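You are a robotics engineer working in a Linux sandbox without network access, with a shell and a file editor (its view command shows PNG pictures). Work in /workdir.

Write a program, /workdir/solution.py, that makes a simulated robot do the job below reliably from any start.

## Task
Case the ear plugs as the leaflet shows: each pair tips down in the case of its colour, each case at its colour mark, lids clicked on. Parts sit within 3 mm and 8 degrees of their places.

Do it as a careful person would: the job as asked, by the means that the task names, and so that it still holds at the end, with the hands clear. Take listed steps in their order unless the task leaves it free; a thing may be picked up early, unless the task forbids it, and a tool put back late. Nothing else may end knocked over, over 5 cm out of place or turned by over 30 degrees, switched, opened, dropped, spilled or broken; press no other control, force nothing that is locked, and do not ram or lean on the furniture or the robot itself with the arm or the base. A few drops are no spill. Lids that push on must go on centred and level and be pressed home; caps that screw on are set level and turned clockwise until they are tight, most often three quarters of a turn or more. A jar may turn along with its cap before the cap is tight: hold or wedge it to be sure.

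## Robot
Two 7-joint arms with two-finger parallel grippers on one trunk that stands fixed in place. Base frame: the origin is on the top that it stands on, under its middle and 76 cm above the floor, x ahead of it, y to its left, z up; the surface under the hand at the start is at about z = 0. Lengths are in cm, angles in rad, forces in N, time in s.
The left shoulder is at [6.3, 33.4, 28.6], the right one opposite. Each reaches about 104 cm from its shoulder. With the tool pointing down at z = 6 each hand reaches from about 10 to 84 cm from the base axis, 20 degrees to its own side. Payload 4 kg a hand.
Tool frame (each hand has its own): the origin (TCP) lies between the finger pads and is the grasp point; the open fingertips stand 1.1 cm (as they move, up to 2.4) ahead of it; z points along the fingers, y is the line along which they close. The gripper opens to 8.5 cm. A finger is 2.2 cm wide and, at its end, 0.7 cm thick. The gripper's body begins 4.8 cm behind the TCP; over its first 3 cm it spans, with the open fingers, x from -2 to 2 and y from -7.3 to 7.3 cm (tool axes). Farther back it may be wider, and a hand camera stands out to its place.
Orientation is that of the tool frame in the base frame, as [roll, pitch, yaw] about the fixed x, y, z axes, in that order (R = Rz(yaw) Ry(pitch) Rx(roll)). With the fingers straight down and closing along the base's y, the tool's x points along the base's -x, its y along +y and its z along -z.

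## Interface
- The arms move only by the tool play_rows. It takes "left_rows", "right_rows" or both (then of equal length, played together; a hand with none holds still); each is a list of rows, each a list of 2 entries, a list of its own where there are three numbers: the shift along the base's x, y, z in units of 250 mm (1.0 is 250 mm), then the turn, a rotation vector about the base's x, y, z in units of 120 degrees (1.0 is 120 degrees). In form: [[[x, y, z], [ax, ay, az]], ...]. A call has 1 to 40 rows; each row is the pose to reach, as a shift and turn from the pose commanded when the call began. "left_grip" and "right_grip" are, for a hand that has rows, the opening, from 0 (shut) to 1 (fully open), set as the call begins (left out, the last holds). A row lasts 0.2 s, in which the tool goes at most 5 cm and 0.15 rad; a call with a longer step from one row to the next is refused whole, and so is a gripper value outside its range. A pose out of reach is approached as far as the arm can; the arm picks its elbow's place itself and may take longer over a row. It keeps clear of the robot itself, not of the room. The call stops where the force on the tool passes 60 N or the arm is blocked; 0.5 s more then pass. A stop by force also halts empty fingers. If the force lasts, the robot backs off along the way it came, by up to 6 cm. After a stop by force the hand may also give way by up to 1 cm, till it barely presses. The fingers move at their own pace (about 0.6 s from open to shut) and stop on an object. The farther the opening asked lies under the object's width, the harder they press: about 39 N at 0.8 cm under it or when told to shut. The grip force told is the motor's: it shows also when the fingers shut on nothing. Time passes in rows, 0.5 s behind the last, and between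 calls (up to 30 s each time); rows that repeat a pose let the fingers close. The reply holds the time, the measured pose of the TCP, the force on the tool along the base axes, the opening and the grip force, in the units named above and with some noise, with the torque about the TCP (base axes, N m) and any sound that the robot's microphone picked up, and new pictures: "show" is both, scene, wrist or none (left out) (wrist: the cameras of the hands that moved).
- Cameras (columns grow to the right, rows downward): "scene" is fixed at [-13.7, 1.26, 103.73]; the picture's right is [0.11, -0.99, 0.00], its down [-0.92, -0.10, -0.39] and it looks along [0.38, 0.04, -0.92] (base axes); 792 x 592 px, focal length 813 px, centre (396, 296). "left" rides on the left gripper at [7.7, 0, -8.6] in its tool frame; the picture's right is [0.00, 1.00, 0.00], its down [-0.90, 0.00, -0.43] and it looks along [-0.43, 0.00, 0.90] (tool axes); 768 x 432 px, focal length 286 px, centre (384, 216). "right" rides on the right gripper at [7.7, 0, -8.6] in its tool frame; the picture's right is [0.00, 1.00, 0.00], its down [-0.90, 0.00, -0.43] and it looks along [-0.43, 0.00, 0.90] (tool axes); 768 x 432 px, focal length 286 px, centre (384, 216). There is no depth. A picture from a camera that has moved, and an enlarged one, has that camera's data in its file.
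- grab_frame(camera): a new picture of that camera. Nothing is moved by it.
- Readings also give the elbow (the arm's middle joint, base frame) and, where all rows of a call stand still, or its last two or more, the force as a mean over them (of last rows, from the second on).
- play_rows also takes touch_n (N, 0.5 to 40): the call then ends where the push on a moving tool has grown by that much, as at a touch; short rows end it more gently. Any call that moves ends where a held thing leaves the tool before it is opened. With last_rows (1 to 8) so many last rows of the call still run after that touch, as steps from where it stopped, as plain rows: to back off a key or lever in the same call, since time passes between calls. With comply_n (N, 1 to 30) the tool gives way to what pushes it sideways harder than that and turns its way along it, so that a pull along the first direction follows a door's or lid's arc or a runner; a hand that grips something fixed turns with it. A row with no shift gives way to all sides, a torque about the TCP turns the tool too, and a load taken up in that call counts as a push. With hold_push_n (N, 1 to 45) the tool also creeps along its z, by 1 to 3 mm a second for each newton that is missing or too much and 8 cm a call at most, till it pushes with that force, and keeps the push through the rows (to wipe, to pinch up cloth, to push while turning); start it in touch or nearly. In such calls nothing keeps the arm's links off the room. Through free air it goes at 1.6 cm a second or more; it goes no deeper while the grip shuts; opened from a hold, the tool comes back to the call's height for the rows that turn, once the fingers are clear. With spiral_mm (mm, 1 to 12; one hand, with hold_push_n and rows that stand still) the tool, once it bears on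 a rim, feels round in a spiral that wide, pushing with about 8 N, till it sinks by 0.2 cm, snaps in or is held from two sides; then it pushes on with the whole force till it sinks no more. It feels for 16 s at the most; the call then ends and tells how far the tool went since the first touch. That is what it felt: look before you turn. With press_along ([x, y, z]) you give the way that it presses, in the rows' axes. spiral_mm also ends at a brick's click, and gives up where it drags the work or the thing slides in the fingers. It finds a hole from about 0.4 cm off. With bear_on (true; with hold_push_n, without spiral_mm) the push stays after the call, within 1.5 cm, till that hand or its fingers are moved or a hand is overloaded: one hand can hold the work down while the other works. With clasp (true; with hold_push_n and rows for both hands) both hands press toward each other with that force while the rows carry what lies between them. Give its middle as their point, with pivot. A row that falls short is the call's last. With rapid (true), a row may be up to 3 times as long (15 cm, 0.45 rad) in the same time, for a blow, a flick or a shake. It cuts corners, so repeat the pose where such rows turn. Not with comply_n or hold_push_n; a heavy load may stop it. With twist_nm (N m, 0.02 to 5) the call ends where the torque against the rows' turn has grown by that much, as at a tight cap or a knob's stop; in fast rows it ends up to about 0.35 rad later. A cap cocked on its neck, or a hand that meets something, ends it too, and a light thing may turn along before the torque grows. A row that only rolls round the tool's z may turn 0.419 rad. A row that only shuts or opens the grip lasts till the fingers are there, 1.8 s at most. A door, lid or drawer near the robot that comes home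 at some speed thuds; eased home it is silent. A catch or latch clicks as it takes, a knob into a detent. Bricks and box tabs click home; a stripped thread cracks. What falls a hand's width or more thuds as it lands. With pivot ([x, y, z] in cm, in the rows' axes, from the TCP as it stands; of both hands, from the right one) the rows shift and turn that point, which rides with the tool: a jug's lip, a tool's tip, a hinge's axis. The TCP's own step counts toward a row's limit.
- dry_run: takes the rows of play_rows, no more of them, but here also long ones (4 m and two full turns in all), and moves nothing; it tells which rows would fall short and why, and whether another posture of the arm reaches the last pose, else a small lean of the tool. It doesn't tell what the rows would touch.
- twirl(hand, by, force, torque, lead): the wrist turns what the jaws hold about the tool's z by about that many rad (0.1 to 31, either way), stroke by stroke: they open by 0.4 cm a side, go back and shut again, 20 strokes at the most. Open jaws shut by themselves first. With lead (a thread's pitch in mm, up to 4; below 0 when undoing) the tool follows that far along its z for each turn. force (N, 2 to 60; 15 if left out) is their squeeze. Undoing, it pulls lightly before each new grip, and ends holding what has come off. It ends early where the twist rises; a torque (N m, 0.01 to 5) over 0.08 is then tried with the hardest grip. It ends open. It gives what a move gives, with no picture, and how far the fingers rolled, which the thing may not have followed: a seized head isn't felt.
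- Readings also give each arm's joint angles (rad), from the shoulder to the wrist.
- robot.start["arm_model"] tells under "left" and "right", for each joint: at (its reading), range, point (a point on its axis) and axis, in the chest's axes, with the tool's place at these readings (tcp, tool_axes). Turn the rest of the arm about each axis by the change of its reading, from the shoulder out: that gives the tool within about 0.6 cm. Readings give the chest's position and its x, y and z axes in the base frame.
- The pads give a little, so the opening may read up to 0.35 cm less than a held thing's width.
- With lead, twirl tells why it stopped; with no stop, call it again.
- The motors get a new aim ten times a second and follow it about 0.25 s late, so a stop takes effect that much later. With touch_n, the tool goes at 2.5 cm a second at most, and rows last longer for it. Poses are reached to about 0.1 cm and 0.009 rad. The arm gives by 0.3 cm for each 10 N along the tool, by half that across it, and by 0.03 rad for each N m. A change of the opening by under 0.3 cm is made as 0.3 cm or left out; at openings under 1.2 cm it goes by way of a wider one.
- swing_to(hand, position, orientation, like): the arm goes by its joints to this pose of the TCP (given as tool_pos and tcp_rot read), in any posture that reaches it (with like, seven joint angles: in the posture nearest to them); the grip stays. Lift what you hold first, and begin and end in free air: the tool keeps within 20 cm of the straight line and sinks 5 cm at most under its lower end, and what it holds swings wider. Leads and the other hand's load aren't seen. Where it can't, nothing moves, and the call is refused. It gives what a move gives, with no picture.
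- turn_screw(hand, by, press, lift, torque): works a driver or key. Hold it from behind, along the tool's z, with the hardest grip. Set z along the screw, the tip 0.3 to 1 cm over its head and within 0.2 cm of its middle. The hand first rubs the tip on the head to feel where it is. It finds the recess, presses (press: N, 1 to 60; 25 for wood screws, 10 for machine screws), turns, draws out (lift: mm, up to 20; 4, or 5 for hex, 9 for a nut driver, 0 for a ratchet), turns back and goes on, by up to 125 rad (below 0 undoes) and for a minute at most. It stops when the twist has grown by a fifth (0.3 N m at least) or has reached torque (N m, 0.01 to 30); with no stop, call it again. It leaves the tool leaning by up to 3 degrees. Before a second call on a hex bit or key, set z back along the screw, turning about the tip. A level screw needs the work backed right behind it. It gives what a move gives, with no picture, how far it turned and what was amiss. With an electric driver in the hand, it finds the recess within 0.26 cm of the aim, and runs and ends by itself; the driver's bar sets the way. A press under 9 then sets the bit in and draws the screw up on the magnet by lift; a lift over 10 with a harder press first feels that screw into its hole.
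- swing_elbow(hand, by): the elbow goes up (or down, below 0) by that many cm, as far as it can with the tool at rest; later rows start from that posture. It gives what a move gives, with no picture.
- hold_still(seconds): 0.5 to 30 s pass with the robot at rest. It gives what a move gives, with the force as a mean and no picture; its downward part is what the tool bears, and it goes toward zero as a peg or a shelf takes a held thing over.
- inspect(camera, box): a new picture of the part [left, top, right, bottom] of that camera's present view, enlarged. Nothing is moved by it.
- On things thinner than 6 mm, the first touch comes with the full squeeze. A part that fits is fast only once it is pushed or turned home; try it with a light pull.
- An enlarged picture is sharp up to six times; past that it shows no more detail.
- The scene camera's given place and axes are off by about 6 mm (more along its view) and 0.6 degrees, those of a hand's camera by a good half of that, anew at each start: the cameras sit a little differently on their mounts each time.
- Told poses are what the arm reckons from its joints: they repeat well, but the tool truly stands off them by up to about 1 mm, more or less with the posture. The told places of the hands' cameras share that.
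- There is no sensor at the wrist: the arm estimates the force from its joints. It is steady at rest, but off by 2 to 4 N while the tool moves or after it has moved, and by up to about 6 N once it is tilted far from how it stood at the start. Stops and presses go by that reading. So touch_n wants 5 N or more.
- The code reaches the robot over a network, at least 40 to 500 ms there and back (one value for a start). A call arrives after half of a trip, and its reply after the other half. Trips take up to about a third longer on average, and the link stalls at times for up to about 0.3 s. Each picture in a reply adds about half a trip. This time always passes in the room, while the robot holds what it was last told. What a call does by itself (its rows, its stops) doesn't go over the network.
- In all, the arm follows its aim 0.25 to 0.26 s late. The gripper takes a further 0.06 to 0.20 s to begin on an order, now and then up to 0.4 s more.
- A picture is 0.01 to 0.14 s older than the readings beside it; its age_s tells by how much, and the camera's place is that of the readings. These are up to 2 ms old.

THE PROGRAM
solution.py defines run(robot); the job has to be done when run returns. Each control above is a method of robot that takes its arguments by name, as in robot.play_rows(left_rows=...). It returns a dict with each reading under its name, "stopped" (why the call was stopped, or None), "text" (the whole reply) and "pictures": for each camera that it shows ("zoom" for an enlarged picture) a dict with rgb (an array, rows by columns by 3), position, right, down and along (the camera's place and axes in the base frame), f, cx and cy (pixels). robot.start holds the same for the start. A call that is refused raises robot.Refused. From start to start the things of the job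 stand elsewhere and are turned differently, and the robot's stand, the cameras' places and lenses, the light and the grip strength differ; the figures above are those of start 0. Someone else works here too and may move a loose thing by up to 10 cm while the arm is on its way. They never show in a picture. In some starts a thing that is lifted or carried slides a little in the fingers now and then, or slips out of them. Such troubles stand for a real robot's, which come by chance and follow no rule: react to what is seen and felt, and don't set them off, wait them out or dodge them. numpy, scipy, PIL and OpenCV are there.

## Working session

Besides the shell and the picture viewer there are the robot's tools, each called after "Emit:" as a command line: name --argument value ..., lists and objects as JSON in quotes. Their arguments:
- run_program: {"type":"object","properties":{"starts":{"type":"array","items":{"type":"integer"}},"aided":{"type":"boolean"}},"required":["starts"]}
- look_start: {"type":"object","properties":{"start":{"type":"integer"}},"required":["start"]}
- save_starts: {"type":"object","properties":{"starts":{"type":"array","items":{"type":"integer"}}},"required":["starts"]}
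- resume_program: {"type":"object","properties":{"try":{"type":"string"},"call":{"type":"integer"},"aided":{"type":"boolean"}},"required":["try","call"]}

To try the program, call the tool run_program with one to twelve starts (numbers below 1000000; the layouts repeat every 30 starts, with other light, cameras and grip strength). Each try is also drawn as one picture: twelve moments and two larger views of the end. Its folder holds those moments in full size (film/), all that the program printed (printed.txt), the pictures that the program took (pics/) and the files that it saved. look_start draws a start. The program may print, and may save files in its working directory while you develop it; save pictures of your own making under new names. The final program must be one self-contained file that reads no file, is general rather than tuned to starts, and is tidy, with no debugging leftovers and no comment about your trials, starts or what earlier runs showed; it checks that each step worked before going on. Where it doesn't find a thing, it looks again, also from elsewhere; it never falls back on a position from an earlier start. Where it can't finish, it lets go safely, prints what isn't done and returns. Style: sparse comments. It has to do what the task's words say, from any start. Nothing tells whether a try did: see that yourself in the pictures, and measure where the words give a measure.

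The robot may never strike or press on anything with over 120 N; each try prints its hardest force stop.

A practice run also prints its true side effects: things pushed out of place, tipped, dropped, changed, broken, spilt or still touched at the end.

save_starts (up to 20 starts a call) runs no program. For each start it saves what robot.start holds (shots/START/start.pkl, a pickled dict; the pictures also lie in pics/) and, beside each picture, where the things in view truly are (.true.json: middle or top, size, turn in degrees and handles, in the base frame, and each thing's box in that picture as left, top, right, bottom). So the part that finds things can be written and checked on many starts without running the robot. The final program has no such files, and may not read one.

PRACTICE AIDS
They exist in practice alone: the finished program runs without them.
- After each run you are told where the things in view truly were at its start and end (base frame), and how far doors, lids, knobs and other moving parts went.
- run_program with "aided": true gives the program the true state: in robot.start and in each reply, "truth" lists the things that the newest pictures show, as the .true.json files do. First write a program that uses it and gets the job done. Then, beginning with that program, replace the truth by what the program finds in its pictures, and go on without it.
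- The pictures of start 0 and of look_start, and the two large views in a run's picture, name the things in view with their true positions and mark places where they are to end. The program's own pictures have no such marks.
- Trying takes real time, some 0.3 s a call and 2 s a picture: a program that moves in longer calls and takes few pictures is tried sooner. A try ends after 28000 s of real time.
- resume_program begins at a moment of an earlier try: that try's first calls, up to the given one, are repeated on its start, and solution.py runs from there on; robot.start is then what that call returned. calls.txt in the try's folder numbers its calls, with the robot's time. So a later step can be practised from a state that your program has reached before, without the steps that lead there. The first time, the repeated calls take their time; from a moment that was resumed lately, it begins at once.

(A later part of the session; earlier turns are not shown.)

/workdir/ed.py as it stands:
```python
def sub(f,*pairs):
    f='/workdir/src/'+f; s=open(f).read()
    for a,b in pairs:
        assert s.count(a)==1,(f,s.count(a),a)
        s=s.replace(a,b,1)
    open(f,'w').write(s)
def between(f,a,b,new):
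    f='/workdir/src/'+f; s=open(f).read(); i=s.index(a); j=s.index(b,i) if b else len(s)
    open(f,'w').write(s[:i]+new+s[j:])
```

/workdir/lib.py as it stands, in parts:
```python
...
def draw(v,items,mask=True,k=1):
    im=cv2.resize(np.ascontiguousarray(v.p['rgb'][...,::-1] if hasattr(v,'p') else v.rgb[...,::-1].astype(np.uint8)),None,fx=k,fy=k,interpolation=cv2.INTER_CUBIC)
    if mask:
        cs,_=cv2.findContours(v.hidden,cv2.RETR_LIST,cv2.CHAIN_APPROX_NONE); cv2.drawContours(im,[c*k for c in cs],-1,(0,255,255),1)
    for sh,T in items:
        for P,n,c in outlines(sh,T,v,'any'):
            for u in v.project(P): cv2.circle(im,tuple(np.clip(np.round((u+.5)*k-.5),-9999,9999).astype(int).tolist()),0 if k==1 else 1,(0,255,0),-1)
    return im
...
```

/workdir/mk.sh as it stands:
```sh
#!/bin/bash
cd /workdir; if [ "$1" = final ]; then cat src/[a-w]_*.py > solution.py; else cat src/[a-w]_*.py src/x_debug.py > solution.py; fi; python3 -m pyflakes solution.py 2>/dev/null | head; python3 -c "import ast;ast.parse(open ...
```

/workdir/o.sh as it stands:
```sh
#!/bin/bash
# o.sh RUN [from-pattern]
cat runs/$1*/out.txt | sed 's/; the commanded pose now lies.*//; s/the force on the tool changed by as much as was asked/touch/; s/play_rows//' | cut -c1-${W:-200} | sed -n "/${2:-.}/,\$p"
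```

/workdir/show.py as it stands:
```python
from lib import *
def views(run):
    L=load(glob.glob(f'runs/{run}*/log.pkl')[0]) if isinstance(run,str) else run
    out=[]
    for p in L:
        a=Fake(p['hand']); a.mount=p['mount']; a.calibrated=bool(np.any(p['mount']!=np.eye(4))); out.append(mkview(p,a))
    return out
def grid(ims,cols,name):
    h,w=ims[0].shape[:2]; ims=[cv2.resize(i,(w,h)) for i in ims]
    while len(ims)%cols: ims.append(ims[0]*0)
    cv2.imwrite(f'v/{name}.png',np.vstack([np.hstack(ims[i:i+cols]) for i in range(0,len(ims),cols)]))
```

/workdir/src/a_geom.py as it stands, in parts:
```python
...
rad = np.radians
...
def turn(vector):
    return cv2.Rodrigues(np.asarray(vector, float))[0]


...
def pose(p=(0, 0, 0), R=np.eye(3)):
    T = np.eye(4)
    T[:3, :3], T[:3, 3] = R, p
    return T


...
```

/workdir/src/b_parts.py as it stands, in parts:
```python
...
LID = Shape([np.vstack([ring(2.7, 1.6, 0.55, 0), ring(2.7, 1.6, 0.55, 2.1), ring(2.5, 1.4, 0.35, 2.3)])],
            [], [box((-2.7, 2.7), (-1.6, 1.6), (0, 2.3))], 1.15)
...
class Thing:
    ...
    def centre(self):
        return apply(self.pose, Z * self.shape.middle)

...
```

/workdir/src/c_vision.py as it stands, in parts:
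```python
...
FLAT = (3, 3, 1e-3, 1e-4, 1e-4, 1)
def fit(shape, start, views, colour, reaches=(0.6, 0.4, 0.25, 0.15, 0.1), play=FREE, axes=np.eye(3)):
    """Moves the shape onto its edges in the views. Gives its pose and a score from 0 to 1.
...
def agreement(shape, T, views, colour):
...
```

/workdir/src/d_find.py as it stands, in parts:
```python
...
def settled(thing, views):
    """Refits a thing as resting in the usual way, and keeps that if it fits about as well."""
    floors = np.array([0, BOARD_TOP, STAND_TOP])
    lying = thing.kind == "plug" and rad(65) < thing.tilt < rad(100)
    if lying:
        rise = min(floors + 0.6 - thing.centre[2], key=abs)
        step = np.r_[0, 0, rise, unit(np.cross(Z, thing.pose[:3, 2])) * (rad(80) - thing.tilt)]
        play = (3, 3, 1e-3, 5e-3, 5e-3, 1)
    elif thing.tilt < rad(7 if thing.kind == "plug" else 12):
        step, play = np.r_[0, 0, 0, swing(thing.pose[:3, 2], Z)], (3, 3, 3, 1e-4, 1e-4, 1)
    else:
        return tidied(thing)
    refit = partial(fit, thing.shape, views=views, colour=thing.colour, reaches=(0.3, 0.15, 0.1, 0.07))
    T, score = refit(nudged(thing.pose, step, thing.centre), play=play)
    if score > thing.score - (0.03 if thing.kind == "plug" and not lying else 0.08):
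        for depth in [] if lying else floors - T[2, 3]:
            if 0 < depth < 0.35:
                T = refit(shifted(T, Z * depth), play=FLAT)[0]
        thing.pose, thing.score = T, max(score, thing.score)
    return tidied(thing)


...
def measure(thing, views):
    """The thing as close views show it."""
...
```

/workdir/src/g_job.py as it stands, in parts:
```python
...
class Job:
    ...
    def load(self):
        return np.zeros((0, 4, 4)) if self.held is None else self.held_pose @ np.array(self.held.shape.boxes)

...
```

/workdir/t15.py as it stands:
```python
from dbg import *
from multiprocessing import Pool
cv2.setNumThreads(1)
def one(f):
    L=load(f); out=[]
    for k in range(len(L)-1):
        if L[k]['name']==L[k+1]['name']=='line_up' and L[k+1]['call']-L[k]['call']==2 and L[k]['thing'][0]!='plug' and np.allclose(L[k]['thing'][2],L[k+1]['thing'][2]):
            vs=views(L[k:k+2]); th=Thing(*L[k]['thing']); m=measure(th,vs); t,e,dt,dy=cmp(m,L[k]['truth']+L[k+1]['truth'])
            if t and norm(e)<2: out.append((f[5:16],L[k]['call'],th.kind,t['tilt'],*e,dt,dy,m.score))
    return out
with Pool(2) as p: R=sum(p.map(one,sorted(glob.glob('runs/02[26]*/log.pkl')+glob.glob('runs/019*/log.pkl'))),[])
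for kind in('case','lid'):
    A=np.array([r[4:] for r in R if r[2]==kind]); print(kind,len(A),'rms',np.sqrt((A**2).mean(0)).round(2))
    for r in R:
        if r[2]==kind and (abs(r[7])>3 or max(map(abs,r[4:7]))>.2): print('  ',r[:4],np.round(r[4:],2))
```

```bash
cd /workdir && cat > t16.py <<'E'
from dbg import *
ims=[]
for run,call in(('022_start12',426),('026_start18',558),('026_start28',592)):
    L=load(f'runs/{run}/log.pkl'); k=[i for i,p in enumerate(L) if p['call']==call][0]; vs=views(L[k:k+2]); th=Thing(*L[k]['thing'])
    m=measure(th,vs); t=cmp(m,L[k]['truth'])[0]
    T=pose(np.array(t['centre'])*(1,1,0)+Z*.9,turn(Z*rad(t['yaw']))); F,s=fit(LID,T,vs,'clear',(0.3,0.15,0.1,0.07),FLAT)
    print(th.centre.round(2),np.degrees(th.tilt).round(),m.score,s,(F-T)[:3,3].round(2),[round(agreement(LID,F,[v],'clear'),2) for v in vs])
    ims+=[draw(v,[(LID,F)],False) for v in vs]
grid(ims,2,'s8')
E
python3 t16.py
```

```text
[38.67 -7.29  2.13] 5.0 0.9680022362651266 0.8583633664728814 [ 0.09 -0.08 -0.  ] [np.float64(0.82), np.float64(0.9)]
[ 35.42 -18.06   2.  ] 5.0 0.9427326034182784 0.893897037251554 [0.11 0.08 0.  ] [np.float64(0.83), np.float64(0.96)]
[ 35.33 -13.15   2.05] 5.0 0.9454284155274358 0.8597298938700123 [-0.    0.12  0.  ] [np.float64(0.77), np.float64(0.95)]
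```

View /workdir/v/s8.png

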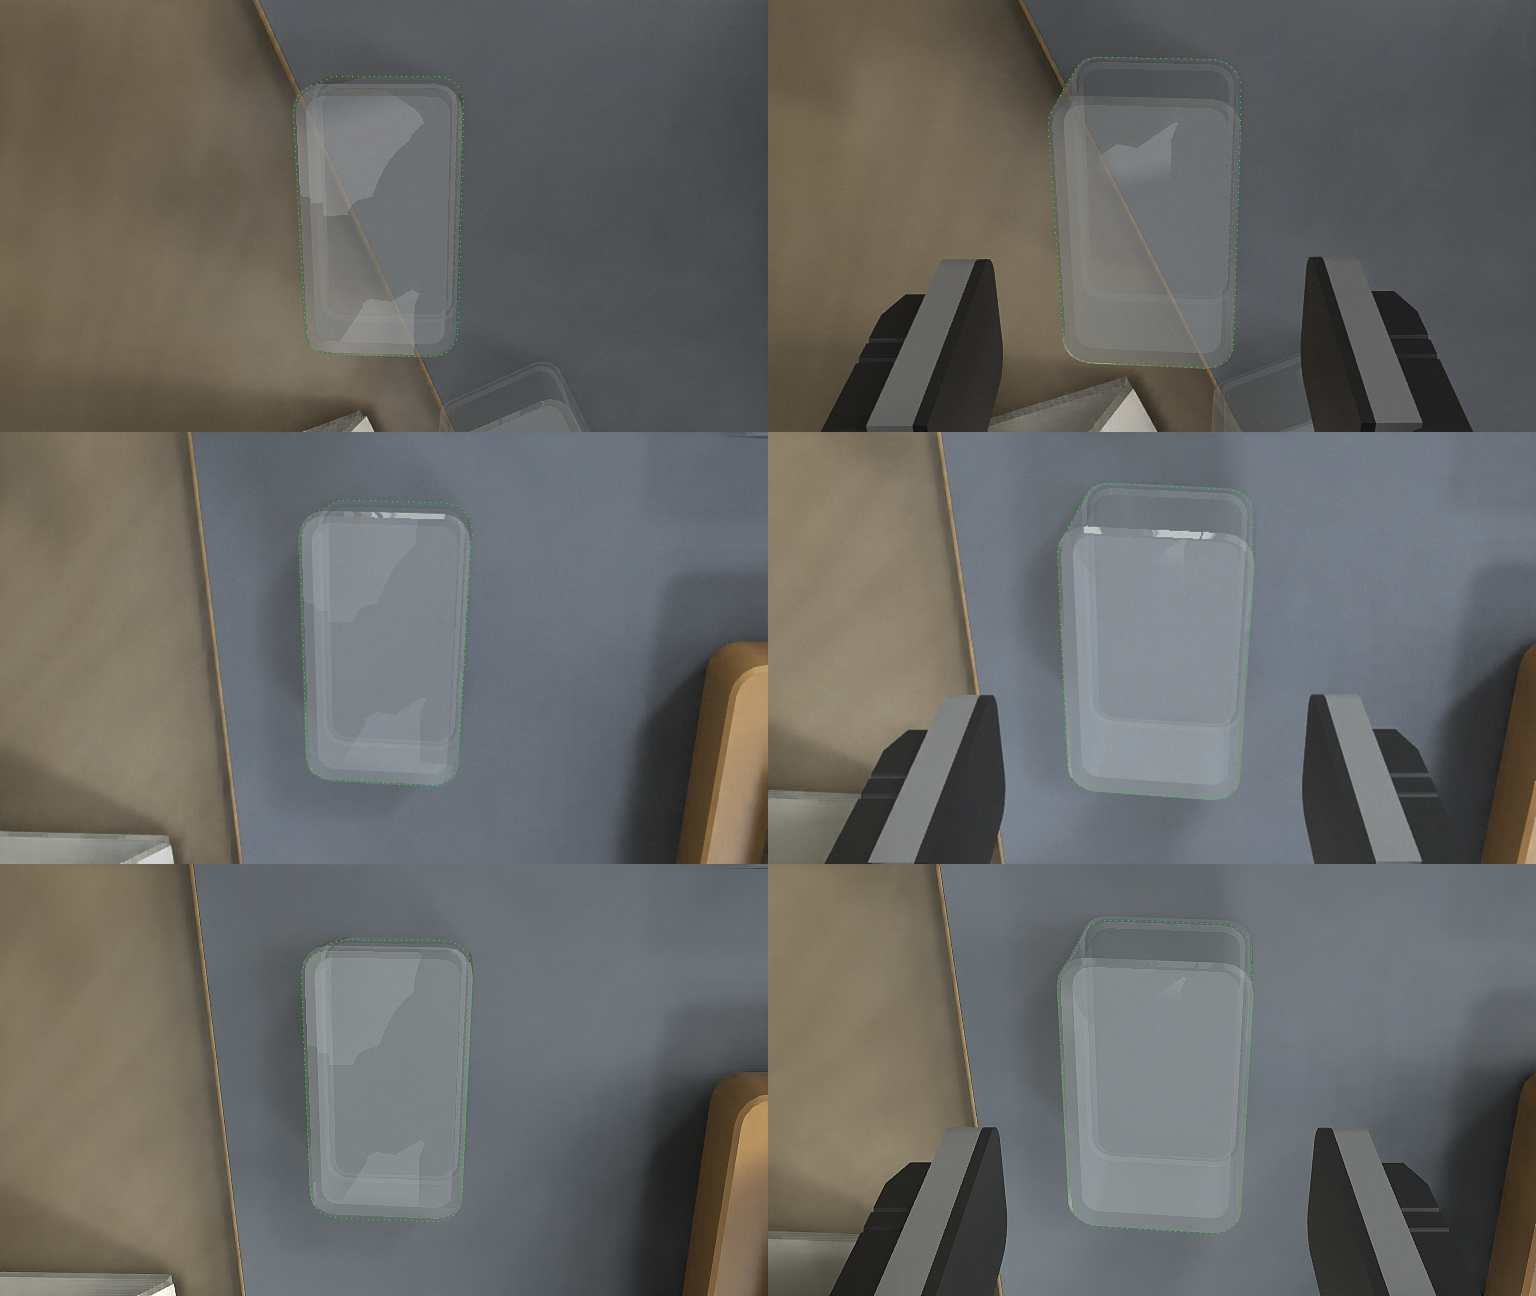

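```bash
cd /workdir && cat > e1.py <<'E'
from ed import *
sub('d_find.py',('elif thing.tilt < rad(7 if thing.kind == "plug" else 12):','elif thing.tilt < rad(7 if thing.kind == "plug" else 9):'),
('if score > thing.score - (0.03 if thing.kind == "plug" and not lying else 0.08):','if score > thing.score - (0.08 if lying else 0.03 if thing.kind == "plug" else 0.22):'))
E
python3 e1.py; python3 t15.py; ./mk.sh; rm -rf runs/*/pics
```

```text
case 73 rms [0.05 0.06 0.04 0.14 0.31 0.9 ]
lid 49 rms [0.06 0.07 0.04 1.51 0.34 0.95]
   ('022_start12', 500, 'lid', 0) [-0.04  0.04 -0.15 10.56  0.72  0.89]
1538 solution.py
```

Emit:
run_program --starts '[8,27,1,2,3,5]' --aided true

```text
start 8: the program ran to its end; ended at 772 s after 854 calls; force stops 0; side effects: none; picture: runs/027_start8/film.png
truly, at the start (base frame, cm): sample case middle [21.3, 22.4, 2.1], turned -105.0 degrees; sample ear plug middle [22.9, -37.6, 2.4], turned -108.0 degrees; sample ear plug middle [35.0, -20.6, 2.4], turned 0.0 degrees; sample case middle [34.7, 14.5, 2.1], turned -98.0 degrees; sample ear plug middle [24.1, -24.0, 2.4], turned 99.0 degrees; sample ear plug middle [35.0, -40.9, 1.5], turned -44.0 degrees; sample case middle [31.2, 22.6, 2.1], turned 48.0 degrees; sample ear plug middle [24.8, -42.2, 0.6], turned 170.0 degrees; sample ear plug middle [32.7, -28.2, 2.6], turned -90.0 degrees; sample case middle [24.5, 13.2, 2.1], turned 75.0 degrees; sample ear plug middle [24.3, -28.6, 2.4], turned 83.0 degrees; sample ear plug middle [29.3, -37.3, 2.4], turned -133.0 degrees; sample case lid middle [41.5, 9.7, 2.1], turned 122.0 degrees; sample case lid middle [40.3, -0.6, 2.1], turned -96.0 degrees; sample case lid middle [40.3, -9.4, 2.1], turned -87.0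 degrees; sample case lid middle [40.3, -18.2, 2.1], turned -92.0 degrees
truly, at the end (base frame, cm): sample case middle [30.6, 4.2, 3.5], turned -90.0 degrees; sample ear plug middle [30.5, 3.1, 4.4], turned -105.0 degrees; sample ear plug middle [30.5, 5.4, 4.4], turned 30.0 degrees; sample case middle [30.5, -1.9, 3.5], turned -90.0 degrees; sample ear plug middle [30.5, -3.0, 4.4], turned 102.0 degrees; sample ear plug middle [30.5, -0.7, 4.4], turned -56.0 degrees; sample case middle [30.5, -8.1, 3.5], turned 90.0 degrees; sample ear plug middle [30.5, -9.3, 4.4], turned 30.0 degrees; sample ear plug middle [30.5, -7.0, 4.4], turned -90.0 degrees; sample case middle [30.5, -14.3, 3.5], turned 90.0 degrees; sample ear plug middle [30.5, -15.4, 4.4], turned 76.0 degrees; sample ear plug middle [30.5, -13.1, 4.4], turned -44.0 degrees; sample case lid middle [30.6, 4.2, 5.4], turned 90.0 degrees; sample case lid middle [30.5, -14.3, 5.3], turned -90.0 degrees; sample case lid middle [30.5, -8.2, 5.4], turned -90.0 degrees; sample case lid middle [30.5, -1.9, 5.3], turned -90.0 degrees
teal case: the teal case isn't where it was
purple plug: there is no free way
All done.

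start 27: the program ran to its end; ended at 707 s after 522 calls; force stops 0; side effects: none; picture: runs/027_start27/film.png
truly, at the start (base frame, cm): sample case middle [14.2, 26.3, 1.8], turned 148.0 degrees; sample ear plug middle [21.3, -32.4, 2.6], turned -90.0 degrees; sample ear plug middle [24.1, -26.5, 2.4], turned -159.0 degrees; sample case middle [24.3, 12.6, 2.1], turned 84.0 degrees; sample ear plug middle [14.0, -20.8, 0.6], turned -94.0 degrees; sample ear plug middle [27.9, -40.8, 1.5], turned -86.0 degrees; sample case middle [27.6, 20.4, 2.1], turned -167.0 degrees; sample ear plug middle [14.6, -38.3, 1.5], turned -127.0 degrees; sample ear plug middle [27.7, -28.2, 2.6], turned -90.0 degrees; sample case middle [15.7, 15.1, 2.1], turned -30.0 degrees; sample ear plug middle [32.7, -33.9, 2.4], turned 93.0 degrees; sample case lid middle [35.3, 8.2, 2.1], turned -86.0 degrees; sample case lid middle [35.3, -0.6, 2.1], turned -96.0 degrees; sample case lid middle [35.3, -9.4, 2.1], turned -87.0 degrees; sample case lid middle [35.3, -18.2, 2.1], turned -92.0 degrees; sampler leaflet middle [51.0, 8.5, 13.3], turned -90.0 degrees
truly, at the end (base frame, cm): sample case middle [25.5, 4.3, 3.5], turned 90.0 degrees; sample case middle [25.5, -1.9, 3.5], turned 90.0 degrees; sample ear plug middle [25.5, -3.1, 4.4], turned 169.0 degrees; sample case middle [25.5, -8.1, 3.5], turned -90.0 degrees; sample ear plug middle [25.4, -9.3, 4.4], turned 107.0 degrees; sample ear plug middle [25.4, -6.9, 4.4], turned -90.0 degrees; sample case middle [25.5, -14.3, 3.5], turned -90.0 degrees; sample ear plug middle [25.5, -15.4, 4.4], turned 18.0 degrees; sample ear plug middle [25.5, -13.1, 4.4], turned 96.0 degrees; sample case lid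 middle [25.5, 4.3, 5.3], turned -90.0 degrees; sample case lid middle [25.5, -1.9, 5.3], turned -90.0 degrees; sample case lid middle [25.5, -8.1, 5.3], turned -90.0 degrees; sample case lid middle [25.5, -14.3, 5.4], turned -90.0 degrees; mobile phone middle [20.3, -70.5, 32.4], turned -112.0 degrees; table tripod middle [25.1, -62.8, 18.2], turned -90.0 degrees
truly, parts that move: right mouse button slides from 0 (shut) to 1 (open) mm: -0 at the start, -0 to -0 on the way, -0 at the end; mouse wheel turns from 0 (shut) to 360 (open) degrees: -0 at the start, -0 to -0 on the way, -0 at the end
All done.

start 1: the program ran to its end; ended at 545 s after 575 calls; force stops 0; side effects: none; picture: runs/027_start1/film.png
truly, at the start (base frame, cm): sample case middle [24.1, 20.8, 2.1], turned 93.0 degrees; sample ear plug middle [21.3, -32.4, 2.6], turned -90.0 degrees; sample ear plug middle [29.2, -21.4, 2.4], turned 79.0 degrees; sample case middle [33.8, 15.0, 2.1], turned 172.0 degrees; sample ear plug middle [14.7, -21.9, 1.5], turned 66.0 degrees; sample ear plug middle [23.3, -38.2, 2.4], turned -106.0 degrees; sample case middle [29.4, 28.5, 2.1], turned 178.0 degrees; sample ear plug middle [14.9, -33.9, 1.5], turned -3.0 degrees; sample ear plug middle [30.6, -28.9, 2.4], turned -11.0 degrees; sample case middle [19.0, 12.5, 2.1], turned -63.0 degrees; sample ear plug middle [14.9, -25.5, 1.5], turned -40.0 degrees; sample ear plug middle [27.7, -32.4, 2.6], turned -90.0 degrees; sample case lid middle [35.3, 8.2, 2.1], turned -86.0 degrees; sample case lid middle [35.3, -0.6, 2.1], turned -96.0 degrees; sample case lid middle [38.0, -9.9, 2.1], turned -95.0 degrees; sample case lid middle [35.3, -18.2, 2.1], turned -92.0 degrees
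truly, at the end (base frame, cm): sample case middle [25.5, 4.3, 3.5], turned 90.0 degrees; sample ear plug middle [25.4, 5.5, 4.4], turned -90.0 degrees; sample ear plug middle [25.5, 3.1, 4.4], turned 77.0 degrees; sample case middle [25.5, -1.9, 3.5], turned 91.0 degrees; sample ear plug middle [25.5, -0.7, 4.4], turned 48.0 degrees; sample ear plug middle [25.5, -3.0, 4.4], turned -61.0 degrees; sample case middle [25.5, -8.1, 3.5], turned 90.0 degrees; sample ear plug middle [25.4, -6.9, 4.4], turned 55.0 degrees; sample ear plug middle [25.5, -9.2, 4.4], turned -101.0 degrees; sample case middle [25.5, -14.3, 3.5], turned -90.0 degrees; sample ear plug middle [14.9, -25.5, 1.5], turned -40.0 degrees; sample ear plug middle [27.7, -32.4, 2.6], turned -90.0 degrees; sample case lid middle [35.3, 8.2, 2.1], turned -86.0 degrees; sample case lid middle [35.3, -0.6, 2.1], turned -96.0 degrees; sample case lid middle [38.0, -9.9, 2.1], turned -95.0 degrees; sample case lid middle [35.3, -18.2, 2.1], turned -92.0 degrees
teal case: the teal case isn't where it was
purple plug: the left arm didn't get there: stopped in row 4 (left hand): the held thing left the tool; the commanded pose is now the measured one
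purple plug: the left arm didn't get there: stopped in row 7 (left hand): the held thing left the tool; the commanded pose is now the measured one
white plug: the left arm didn't get there: out of reach
white plug: there is no free way
white plug: there is no free way
CRASH

start 2: the program ran to its end; ended at 761 s after 616 calls; force stops 0; side effects: none; picture: runs/027_start2/film.png
truly, at the start (base frame, cm): sample case middle [21.3, 26.6, 2.1], turned -178.0 degrees; sample ear plug middle [21.1, -29.8, 2.4], turned -19.0 degrees; sample ear plug middle [32.7, -19.0, 2.6], turned -90.0 degrees; sample case middle [36.6, 20.6, 2.1], turned 118.0 degrees; sample ear plug middle [22.0, -19.0, 2.4], turned 150.0 degrees; sample ear plug middle [32.7, -31.6, 2.6], turned -90.0 degrees; sample case middle [36.3, 31.6, 2.1], turned 89.0 degrees; sample ear plug middle [19.7, -35.3, 1.5], turned 166.0 degrees; sample ear plug middle [36.3, -23.7, 2.4], turned 6.0 degrees; sample case middle [20.9, 17.0, 2.1], turned -52.0 degrees; sample ear plug middle [23.7, -21.9, 2.4], turned -157.0 degrees; sample ear plug middle [36.1, -26.4, 2.4], turned 107.0 degrees; sample case lid middle [38.2, 11.5, 2.1], turned -174.0 degrees; sample case lid middle [41.5, 4.3, 2.1], turned -175.0 degrees; sample case lid middle [43.2, -1.8, 2.1], turned -90.0 degrees; sample case lid middle [39.5, -16.0, 2.1], turned -136.0 degrees
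truly, at the end (base frame, cm): sample case middle [30.5, 9.3, 3.5], turned -90.0 degrees; sample ear plug middle [30.5, 10.5, 4.4], turned -17.0 degrees; sample ear plug middle [30.5, 8.2, 4.4], turned -90.0 degrees; sample case middle [30.5, 3.1, 3.5], turned 90.0 degrees; sample ear plug middle [30.5, 4.2, 4.4], turned 150.0 degrees; sample ear plug middle [30.5, 1.9, 4.4], turned -78.0 degrees; sample case middle [30.5, -3.1, 3.5], turned 90.0 degrees; sample ear plug middle [30.5, -1.9, 4.4], turned 163.0 degrees; sample ear plug middle [30.5, -4.2, 4.4], turned -69.0 degrees; sample case middle [30.5, -9.3, 3.5], turned -90.0 degrees; sample ear plug middle [30.4, -10.4, 4.4], turned -70.0 degrees; sample ear plug middle [30.5, -8.1, 4.4], turned -164.0 degrees; sample case lid middle [30.5, 9.3, 5.3], turned -90.0 degrees; sample case lid middle [30.5, -9.3, 5.4], turned -90.0 degrees; sample case lid middle [30.5, -3.1, 5.3], turned -90.0 degrees; sample case lid middle [30.5, 3.1, 5.3], turned -90.0 degrees
teal case: the teal case isn't where it was
purple plug: the left arm didn't get there: stopped in row 4 (left hand): the held thing left the tool; the commanded pose is now the measured one
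All done.

start 3: the program ran to its end; ended at 649 s after 515 calls; force stops 0; side effects: none; picture: runs/027_start3/film.png
truly, at the start (base frame, cm): sample case middle [29.3, 23.0, 2.1], turned 116.0 degrees; sample ear plug middle [21.3, -31.5, 2.4], turned -5.0 degrees; sample ear plug middle [32.7, -24.0, 2.6], turned -90.0 degrees; sample case middle [34.7, 14.5, 2.1], turned -98.0 degrees; sample ear plug middle [22.5, -25.3, 2.4], turned 54.0 degrees; sample ear plug middle [37.8, -41.1, 1.5], turned -176.0 degrees; sample case middle [35.1, 23.8, 2.1], turned -94.0 degrees; sample ear plug middle [30.4, -38.4, 2.4], turned 115.0 degrees; sample ear plug middle [32.7, -28.2, 2.6], turned -90.0 degrees; sample case middle [18.9, 13.3, 1.7], turned -103.0 degrees; sample ear plug middle [26.3, -28.2, 2.6], turned -90.0 degrees; sample ear plug middle [36.6, -30.7, 2.4], turned 17.0 degrees; sample case lid middle [41.0, 10.5, 2.1], turned 100.0 degrees; sample case lid middle [41.0, 1.3, 2.1], turned 87.0 degrees; sample case lid middle [40.3, -9.4, 2.1], turned -87.0 degrees; sample case lid middle [43.2, -17.1, 2.1], turned 152.0 degrees
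truly, at the end (base frame, cm): sample case middle [30.5, 4.3, 3.5], turned 90.0 degrees; sample ear plug middle [30.5, 5.5, 4.4], turned -10.0 degrees; sample ear plug middle [30.5, 3.2, 4.4], turned -90.0 degrees; sample case middle [30.5, -1.9, 3.5], turned -90.0 degrees; sample ear plug middle [30.4, -0.7, 4.4], turned 48.0 degrees; sample ear plug middle [30.5, -3.1, 4.4], turned 165.0 degrees; sample case middle [30.5, -8.1, 3.5], turned -90.0 degrees; sample ear plug middle [30.5, -9.3, 4.4], turned -142.0 degrees; sample ear plug middle [30.5, -7.0, 4.4], turned -90.0 degrees; sample case middle [30.5, -14.3, 3.5], turned -90.0 degrees; sample ear plug middle [30.5, -15.5, 4.4], turned -90.0 degrees; sample ear plug middle [30.5, -13.2, 4.4], turned 15.0 degrees; sample case lid middle [30.5, -1.9, 5.3], turned 90.0 degrees; sample case lid middle [30.5, -8.1, 5.4], turned 90.0 degrees; sample case lid middle [30.5, 4.3, 5.4], turned -90.0 degrees; sample case lid middle [30.5, -14.4, 5.4], turned 90.0 degrees
All done.

start 5: the program ran to its end; ended at 642 s after 531 calls; force stops 0; side effects: none; picture: runs/027_start5/film.png
truly, at the start (base frame, cm): sample case middle [19.7, 34.5, 1.9], turned -2.0 degrees; sample ear plug middle [23.4, -25.5, 2.4], turned -146.0 degrees; sample ear plug middle [36.4, -19.8, 2.4], turned -24.0 degrees; sample case middle [34.7, 19.5, 2.1], turned -98.0 degrees; sample ear plug middle [23.0, -17.2, 2.4], turned -6.0 degrees; sample ear plug middle [38.1, -29.3, 2.4], turned -163.0 degrees; sample case middle [32.3, 32.9, 2.1], turned 68.0 degrees; sample ear plug middle [21.4, -33.1, 2.4], turned 151.0 degrees; sample ear plug middle [32.7, -23.2, 2.6], turned -90.0 degrees; sample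 case middle [23.4, 17.2, 2.1], turned 18.0 degrees; sample ear plug middle [19.4, -22.1, 1.5], turned -130.0 degrees; sample ear plug middle [30.1, -27.7, 2.4], turned -120.0 degrees; sample case lid middle [40.5, 15.1, 2.1], turned -109.0 degrees; sample case lid middle [40.3, 4.4, 2.1], turned -96.0 degrees; sample case lid middle [40.3, -4.4, 2.1], turned -87.0 degrees; sample case lid middle [40.3, -13.2, 2.1], turned -92.0 degrees
truly, at the end (base frame, cm): sample case middle [30.5, 9.2, 3.5], turned -90.0 degrees; sample ear plug middle [30.6, 8.1, 4.4], turned -53.0 degrees; sample ear plug middle [30.5, 10.4, 4.4], turned 47.0 degrees; sample case middle [30.6, 3.1, 3.5], turned -90.0 degrees; sample ear plug middle [30.6, 4.3, 4.4], turned -79.0 degrees; sample ear plug middle [30.6, 2.0, 4.4], turned -56.0 degrees; sample case middle [30.6, -3.1, 3.5], turned 90.0 degrees; sample ear plug middle [30.6, -2.0, 4.4], turned 153.0 degrees; sample ear plug middle [30.6, -4.3, 4.4], turned -90.0 degrees; sample case middle [30.5, -9.3, 3.5], turned 90.0 degrees; sample ear plug middle [30.5, -8.2, 4.4], turned -133.0 degrees; sample ear plug middle [30.5, -10.5, 4.4], turned -30.0 degrees; sample case lid middle [30.5, 9.2, 5.3], turned -90.0 degrees; sample case lid middle [30.5, -9.3, 5.3], turned -90.0 degrees; sample case lid middle [30.6, 3.1, 5.3], turned -90.0 degrees; sample case lid middle [30.6, -3.1, 5.3], turned -90.0 degrees
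All done.
```

```bash
cd /workdir && python3 sm.py 027 | cut -c1-175; W=130 ./o.sh 027_start3 'red lid' | head -30
```

```text
## 027_start1 [575 535s] cpu 98
 79 teal case: seen teal case [33.72 15.1 2.12] tilt 0 sc 0.47 | err [7.32 3. 0.02] ttilt 0 dyaw 2.0
 79 teal case: FAIL the teal case isn't where it was w 4.69
 336 purple plug: .  [[-1.9, 0.4, 1.1]] ['stopped in row 4 (left hand): the held thing left the tool
 336 purple plug: FAIL the left arm didn't get there: stopped in row 4 (left hand): the held thing left the tool
 379 purple plug: .  [[0.3, 0.5, 0.6]] ['stopped in row 7 (left hand): the held thing left the tool
 379 purple plug: FAIL the left arm didn't get there: stopped in row 7 (left hand): the held thing left the tool
 471 white plug: .  [[-0.6, 0.1, 1.7]] ["left hand out of reach, approached as far as the arm can: row 4 (row 4: the arm would meet the robot's body; short by 0.5 cm and 0.0 r
 473 white plug: .  [[-1.8, 1.6, -0.2]] ['left hand out of reach, approached as far as the arm can: row 2 (row 2: the arm would meet the other arm; short by 1.8 cm and 0.0 rad
 473 white plug: FAIL the left arm didn't get there: out of reach w 2.07
 474 white plug: .  [[-1.9, 1.7, -0.1]] ['left hand out of reach, approached as far as the arm can: row 1 (row 1: the arm would meet the other arm; short by 1.6 cm and 0.0 rad
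 524 white plug: FAIL there is no free way w 2.07
 525 white plug: .  [[-1.8, 1.7, -0.2]] ['left hand out of reach, approached as far as the arm can: row 1 (row 1: the arm would meet the other arm; short by 1.6 cm and 0.0 rad
 575 white plug: FAIL there is no free way w 2.07
 575 white plug: ABORT
## 027_start2 [616 761s] cpu 69
 68 red case: held red case [22.74 9.24 6.69] tilt 0 sc 0.90 | err [-0.06 -0.06 -0.11] ttilt 0 dyaw -0.3 moved [-0.06 0. -0.41] w 3.21
 84 teal case: seen teal case [36.55 20.64 2.18] tilt 0 sc 0.48 | err [ 5.15 -5.76 0.18] ttilt 0 dyaw 18.4
 84 teal case: FAIL the teal case isn't where it was w 4.68
 346 purple plug: .  [[-0.2, 0.9, 0.0]] ['stopped in row 4 (left hand): the held thing left the tool
 346 purple plug: FAIL the left arm didn't get there: stopped in row 4 (left hand): the held thing left the tool
 421 purple plug: sits True [ 0.1 -0.06] purple plug [30.41 -4.21 4.4 ] tilt 0 sc 0.79 | err [-0.09 -0.01 0. ] ttilt 0 dyaw 0.0
 462 white plug: held white plug [ 22.67 -10.42 8.31] tilt 0 sc 0.28 | err [-0.03 -0.12 0.01] ttilt 2 dyaw 0.0 moved [-0.02 0. 0.14] w 0.51
 514 red lid: home False 0.46 off [ 0.07 -0.05]
 519 red lid: held clear lid [22.73 9.31 8.3 ] tilt 0 sc 0.86 | err [-0.07 -0.09 0.1 ] ttilt 1 dyaw 0.1 moved [-0.04 0. -0.5 ] w 3.21
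 603 white lid: held clear lid [22.7 -9.26 8.42] tilt 0 sc 0.71 | err [-0. -0.06 0.12] ttilt 1 dyaw -0.1 moved [-0.03 0. -0.37] w 3.21
## 027_start27 [522 706s] cpu 56
 68 red case: lower short 0.70 off [ 0.06 -0.02] stand [24.24 -4.9 ]
 293 teal plug: sits True [-0.02 -0.11] teal plug [25.48 -2.99 4.4 ] tilt 0 sc 0.78 | err [-0.02 0.01 0. ] ttilt 0 dyaw 0.0
 374 white plug: seen white plug [ 15.15 -28.39 1.96] tilt 0 sc 0.93 | err [0.45 0.01 0.46] ttilt 0 dyaw 0.0
 382 white plug: held white plug [ 17.8 -15.41 8.07] tilt 0 sc 0.62 | err [ 0. -0.41 0.27] ttilt 0 dyaw 0.0 moved [-0.04 -0. -0.15] w 0.53
 386 white plug: lower short 0.23 off [ 0.01 -0.25] stand [24.28 -4.94]
 386 white plug: home True 0.23 off [ 0.01 -0.25]
## 027_start3 [515 649s] cpu 81
 200 red plug: seen clear lid [41.1 10.57 1.94] tilt 12 sc 0.69 | err [ 0.1 0.07 -0.16] ttilt 0 dyaw 3.1
 337 purple plug: held purple plug [22.71 -9.31 8.38] tilt 0 sc 0.79 | err [ 0.01 -0.31 0.08] ttilt 0 dyaw 0.0 moved [-0.03 -0. 0.01] w 0.52
## 027_start5 [531 642s] cpu 57
## 027_start8 [854 772s] cpu 98
 85 teal case: seen teal case [34.73 14.47 2.11] tilt 0 sc 0.49 | err [-4.27 -5.93 0.01] ttilt 0 dyaw -4.1
 85 teal case: FAIL the teal case isn't where it was w 4.69
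 399 purple plug: plan right direct cost 8.2 open 2.0 at [ 24.8 -42.2 0.6] head -272>-45 lean 31>50
 512 purple plug: FAIL there is no free way w 0.53
 614 purple plug: plan right direct cost 6.7 open 2.0 at [ 24.8 -42.1 0.6] head -92>-225 lean 31>50
 620 purple plug: replan
 629 purple plug: plan right ASIDE cost 3.5 open 2.7 at [ 24.8 -42.1 0.6] head -94>-90 lean 20>20
 650 purple plug: plan right direct cost 4.1 open 2.0 at [33.5 16. 1.6] head -90>-225 lean 30>50
[392 501s] == red lid
[414 527s] cal left [29.27 -5.02  3.1 ] 0.85 [-0.16  0.09 -0.6 ] [-0.004 -0.008  0.008]
[417 527s]   plan left direct cost 1.2 open 4.7 at [40.3 -9.5  2.1] head -267>-270 lean 0>0
[423 532s]   seen clear lid [40.25 -9.45  2.09] tilt 0 sc 0.98 | err [-0.05 -0.05 -0.01] ttilt 0 dyaw -0.0
[431 543s]   held clear lid [22.72  4.27  8.97] tilt 0 sc 0.95 | err [-0.08 -0.03  0.07] ttilt 0 dyaw 0.2 moved [-0.05 -0.    0.07
[432 543s]   stand [-0.06 -0.02] 0.94
[435 549s]   lower short 0.05 off [ 0.01 -0.02] stand [29.27 -5.02]
[435 549s]   home True 0.05 off [ 0.01 -0.02]
[436 550s]     .  [[0.9, -0.9, -0.2]] ['heard: snap']
[437 551s] == teal lid
[440 551s]   plan left direct cost 1.2 open 4.7 at [41.1 10.5  2.1] head -260>-270 lean 0>0
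[446 556s]   seen clear lid [40.96 10.48  2.06] tilt 0 sc 0.98 | err [-0.04 -0.02 -0.04] ttilt 0 dyaw 0.2
[454 567s]   held clear lid [22.7  -1.91  8.87] tilt 0 sc 0.96 | err [-0.1  -0.01 -0.03] ttilt 0 dyaw 0.2 moved [-0.04 -0.    0.05
[455 567s]   stand [-0.04  0.02] 0.96
[458 573s]   lower short 0.05 off [-0.03 -0.04] stand [29.27 -5.02]
[458 573s]   home True 0.05 off [-0.03 -0.04]
[462 580s]     .  [[-0.2, 0.2, 1.7]] ["stopped in row 11 (left hand): touch
[462 580s]   press 32 from z 8.93
[463 583s]     .  [[0.6, -0.5, 2.5]] ['heard: snap', "stopped in row 10 (left hand): touch
[465 586s]   pressed True -0.07
[465 586s] == purple lid
[468 586s]   plan left direct cost 1.1 open 4.7 at [41.   1.2  2.1] head -272>-270 lean 0>0
[474 591s]   seen clear lid [40.96  1.27  2.07] tilt 0 sc 0.98 | err [-0.04 -0.03 -0.03] ttilt 0 dyaw 0.4
[482 601s]   held clear lid [22.72 -8.16  8.89] tilt 0 sc 0.96 | err [ 0.02 -0.06 -0.01] ttilt 0 dyaw 0.1 moved [-0.02  0.    0.06
[483 601s]   stand [-0.03 -0.1 ] 0.91
[486 608s]   lower short 0.06 off [-0.02 -0.03] stand [29.27 -5.02]
[486 608s]   home True 0.06 off [-0.02 -0.03]
[487 609s]     .  [[0.2, -1.1, 1.2]] ['heard: snap']
[488 610s] == white lid
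[491 610s]   plan left direct cost 1.3 open 4.7 at [ 43.2 -17.2   2. ] head -208>-270 lean 0>0
```

```bash
cd /workdir && for s in 8 27 2 3 5; do echo "# $s"; W=100 ./o.sh 027_start$s/ 'red lid' | grep -E "==|lower|snap|press" | sed -E 's/^\[([0-9]+) [0-9]+s\] +/\1 /; s/off \[.*//; s/\. +\[\[.*\]\] \[.heard: snap.*/SNAP/' | tr '\n' ';' | sed 's/;[0-9]* ==/\n/g'; echo; done; ls runs/027_start3; python3 - <<'E'
import pickle
L=pickle.load(open('/workdir/runs/027_start3/log.pkl','rb'))
print([t for t in L[-1]['truth'] if 'lid' in t['name']][:2])
E
```

```text
# 8

# 27

# 2

# 3

# 5

calls.txt
film
film.png
log.pkl
out.txt
pics
printed.txt
solution.py
trace.pkl
[{'name': 'sample case lid', 'centre': [30.5, -1.9, 5.3], 'size': [5.4, 3.2, 2.3], 'yaw': 90.0, 'tilt': 0, 'foot_top_z': [4.1, 6.4]}, {'name': 'sample case lid', 'centre': [30.5, -8.1, 5.4], 'size': [5.4, 3.2, 2.3], 'yaw': 90.0, 'tilt': 0, 'foot_top_z': [4.2, 6.5]}]cat: 'runs/027_start8/*/out.txt': No such file or directory
cat: 'runs/027_start27/*/out.txt': No such file or directory
cat: 'runs/027_start2/*/out.txt': No such file or directory
cat: 'runs/027_start3/*/out.txt': No such file or directory
cat: 'runs/027_start5/*/out.txt': No such file or directory
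```

```bash
cd /workdir && sed -i 's#cat runs/$1\*/out.txt#cat $( [ -d runs/$1 ] \&\& echo runs/$1/out.txt || echo runs/$1*/out.txt )#' o.sh; for s in 8 27 2 3 5; do echo "# $s"; W=100 ./o.sh 027_start$s 'red lid' | grep -E "==|lower|snap|press" | sed -E 's/^\[([0-9]+) [0-9]+s\] +//; s/off \[.*//; s/\. +\[\[.*\]\] \[.heard: snap.*/SNAP/' | tr '\n' ';' | sed 's/;==/\n/g'; echo; done
```

```text
# 8
== red lid;lower short 0.39 ;press 15 from z 7.47;SNAP
 teal lid;lower short 0.06 ;press 32 from z 8.92;SNAP;pressed True -0.06
 purple lid;lower short 0.05 ;SNAP
 white lid;lower short 0.19 ;press 32 from z 8.89;SNAP;pressed True -0.09;
# 27
== red lid;lower short 0.03 ;press 32 from z 8.92;SNAP;pressed True -0.07
 teal lid;lower short 0.07 ;press 32 from z 8.94;SNAP;pressed True -0.08
 purple lid;lower short 0.04 ;press 32 from z 8.91;SNAP;pressed True -0.06
 white lid;lower short 0.09 ;SNAP;
# 2
== red lid;lower short 0.47 ;press 15 from z 7.40;lower short 0.18 ;press 32 from z 8.89;SNAP;pressed True -0.08
 teal lid;lower short 0.09 ;press 32 from z 8.92;SNAP;pressed True -0.11
 purple lid;lower short 0.03 ;press 32 from z 8.91;SNAP;pressed True -0.10
 white lid;lower short 0.16 ;SNAP;pressed True 0.04;
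# 3
== red lid;lower short 0.05 ;SNAP
 teal lid;lower short 0.05 ;press 32 from z 8.93;SNAP;pressed True -0.07
 purple lid;lower short 0.06 ;SNAP
 white lid;lower short -0.00 ;SNAP;
# 5
== red lid;lower short 0.03 ;press 32 from z 8.87;SNAP;pressed True -0.13
 teal lid;lower short 0.04 ;press 32 from z 8.87;SNAP;pressed True -0.12
 purple lid;lower short 0.05 ;press 32 from z 8.85;SNAP;pressed True -0.12
 white lid;lower short 0.03 ;press 32 from z 8.84;SNAP;pressed True -0.14;
```

```bash
cd /workdir && W=330 ./o.sh 027_start1 'white plug' | head -16; python3 - <<'E'
import pickle,numpy as np
T=pickle.load(open('/workdir/runs/027_start1/trace.pkl','rb'))
for t in T:
    if 463<t[0]<530: print(t[0],t[1],t[2],t[3][:3,3].round(1),t[3][:3,2].round(2),t[4])
E
grep -n "^47[0-4]" runs/027_start1/calls.txt | cut -c1-200
```

```text
[457 508s] == white plug
[458 508s]     . dry_run [None] ["left hand would fall short: row 3, 4, 5 (row 3: the arm would meet the robot's body; short by 0.7 cm and 0.035 rad; no clear posture reaches the last pose from here; it does with the tool turned by [-0.227, -0.14, 0.0] rad about t"]
[459 508s]     . dry_run [None] ['left hand would fall short: row 2, 3, 4 (row 2: the arm would meet the other arm; short by 2.4 cm and 0.087 rad; no clear posture reaches the last pose from here; it does with the tool turned by [-0.262, 0.0, 0.0] rad about the ba']
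[460 508s]     . dry_run [None] ["left hand would fall short: row 3, 4, 5 (row 3: the arm would meet the robot's body; short by 0.6 cm and 0.035 rad; no clear posture reaches the last pose from here; it does with the tool turned by [-0.262, 0.0, 0.0] rad about the"]
[463 508s]   plan left direct cost 0.8 open 2.0 at [ 14.9 -25.6   1.5] head -255>-270 lean 0>0
[469 519s]   seen white plug [ 14.92 -25.52   1.39] tilt 3 sc 0.96 | err [ 0.02 -0.02 -0.11] ttilt 0 dyaw 0.0
[471 522s]     .  [[-0.6, 0.1, 1.7]] ["left hand out of reach, approached as far as the arm can: row 4 (row 4: the arm would meet the robot's body; short by 0.5 cm and 0.0 rad)"]
[473 523s]     .  [[-1.8, 1.6, -0.2]] ['left hand out of reach, approached as far as the arm can: row 2 (row 2: the arm would meet the other arm; short by 1.8 cm and 0.0 rad)']
[473 523s]   FAIL the left arm didn't get there: out of reach w 2.07
[474 524s]     .  [[-1.9, 1.7, -0.1]] ['left hand out of reach, approached as far as the arm can: row 1 (row 1: the arm would meet the other arm; short by 1.6 cm and 0.0 rad)']
[475 524s]     . dry_run [None] ['left hand would fall short: row 1, 2, 3, 4 (row 1: the arm would meet the other arm; short by 5.0 cm and 0.0 rad; no clear posture reaches the last pose from here; it does with the tool turned by [-0.262, 0.0, 0.0] rad about the b']
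[476 524s]     . dry_run [None] ['left hand would fall short: row 1, 2, 3, 4 (row 1: the arm would meet the other arm; short by 5.0 cm and 0.0 rad; no clear posture reaches the last pose from here; it does with the tool turned by [-0.244, -0.07, 0.0] rad about the']
[477 524s]     . dry_run [None] ['left hand would fall short: row 1, 2, 3, 4, 5 (row 1: the arm would meet the other arm; short by 5.0 cm and 0.0 rad; another posture of the arm reaches the last pose)']
[478 524s]     . dry_run [None] ['left hand would fall short: row 1, 2, 3, 4, 5, 6 (row 1: the arm would meet the other arm; short by 5.0 cm and 0.0 rad; no clear posture reaches the last pose from here; it does with the tool turned by [-0.192, 0.192, -0.017] rad ']
[479 524s]     . dry_run [None] ['left hand would fall short: row 1, 2, 3, 4, 5, 6 (row 1: the arm would meet the other arm; short by 5.0 cm and 0.0 rad; no clear posture reaches the last pose from here; it does with the tool turned by [-0.227, 0.122, -0.017] rad ']
[480 524s]     . dry_run [None] ['left hand would fall short: row 1, 2, 3, 4, 5, 6 (row 1: the arm would meet the other arm; short by 5.0 cm and 0.0 rad; no clear posture reaches the last pose from here; it does with the tool turned by [-0.244, 0.07, -0.017] rad a']
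466 move travel [ 25.5 -10.8  11.5] [ 0.    0.64 -0.77] {'left_tool_pos': [13.99, -22.21, 11.31], 'right_tool_pos': [6.36, -64.39, 51.0]}
468 move line_up [ 14.  -22.2  11.3] [ 0. -0. -1.] {'left_tool_pos': [14.92, -25.53, 7.68], 'right_tool_pos': [6.35, -64.39, 51.0]}
470 move take [ 14.9 -25.5   7.8] [ 0. -0. -1.] {'left_tool_pos': [14.82, -25.45, 7.16], 'right_tool_pos': [6.37, -64.39, 51.0]}
471 take carry_out [ 14.8 -25.4   7.2] [ 0.03 -0.04 -1.  ] {'left_tool_pos': [14.8, -25.43, 6.03], 'right_tool_pos': [6.36, -64.39, 51.0]}
472 take carry_out [ 14.8 -25.4   6. ] [ 0.03 -0.04 -1.  ] {'left_tool_pos': [14.81, -25.42, 6.03], 'right_tool_pos': [6.36, -64.39, 51.0]}
473 move take [ 14.8 -25.4   6. ] [ 0.03 -0.04 -1.  ] {'left_tool_pos': [14.76, -25.46, 7.23], 'right_tool_pos': [6.36, -64.39, 51.0]}
474 recover g [ 14.8 -25.5   7.2] [ 0.03 -0.04 -1.  ] {'left_tool_pos': [14.76, -25.45, 7.22], 'right_tool_pos': [6.36, -64.39, 51.0]}
525 recover g [ 14.8 -25.4   7.2] [ 0.03 -0.04 -1.  ] {'left_tool_pos': [14.76, -25.45, 7.22], 'right_tool_pos': [6.36, -64.39, 51.0]}
470:470 520.3 s play_rows
471:471 521.7 s play_rows
472:472 522.5 s play_rows
473:473 523.4 s play_rows
474:474 524.2 s play_rows
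```

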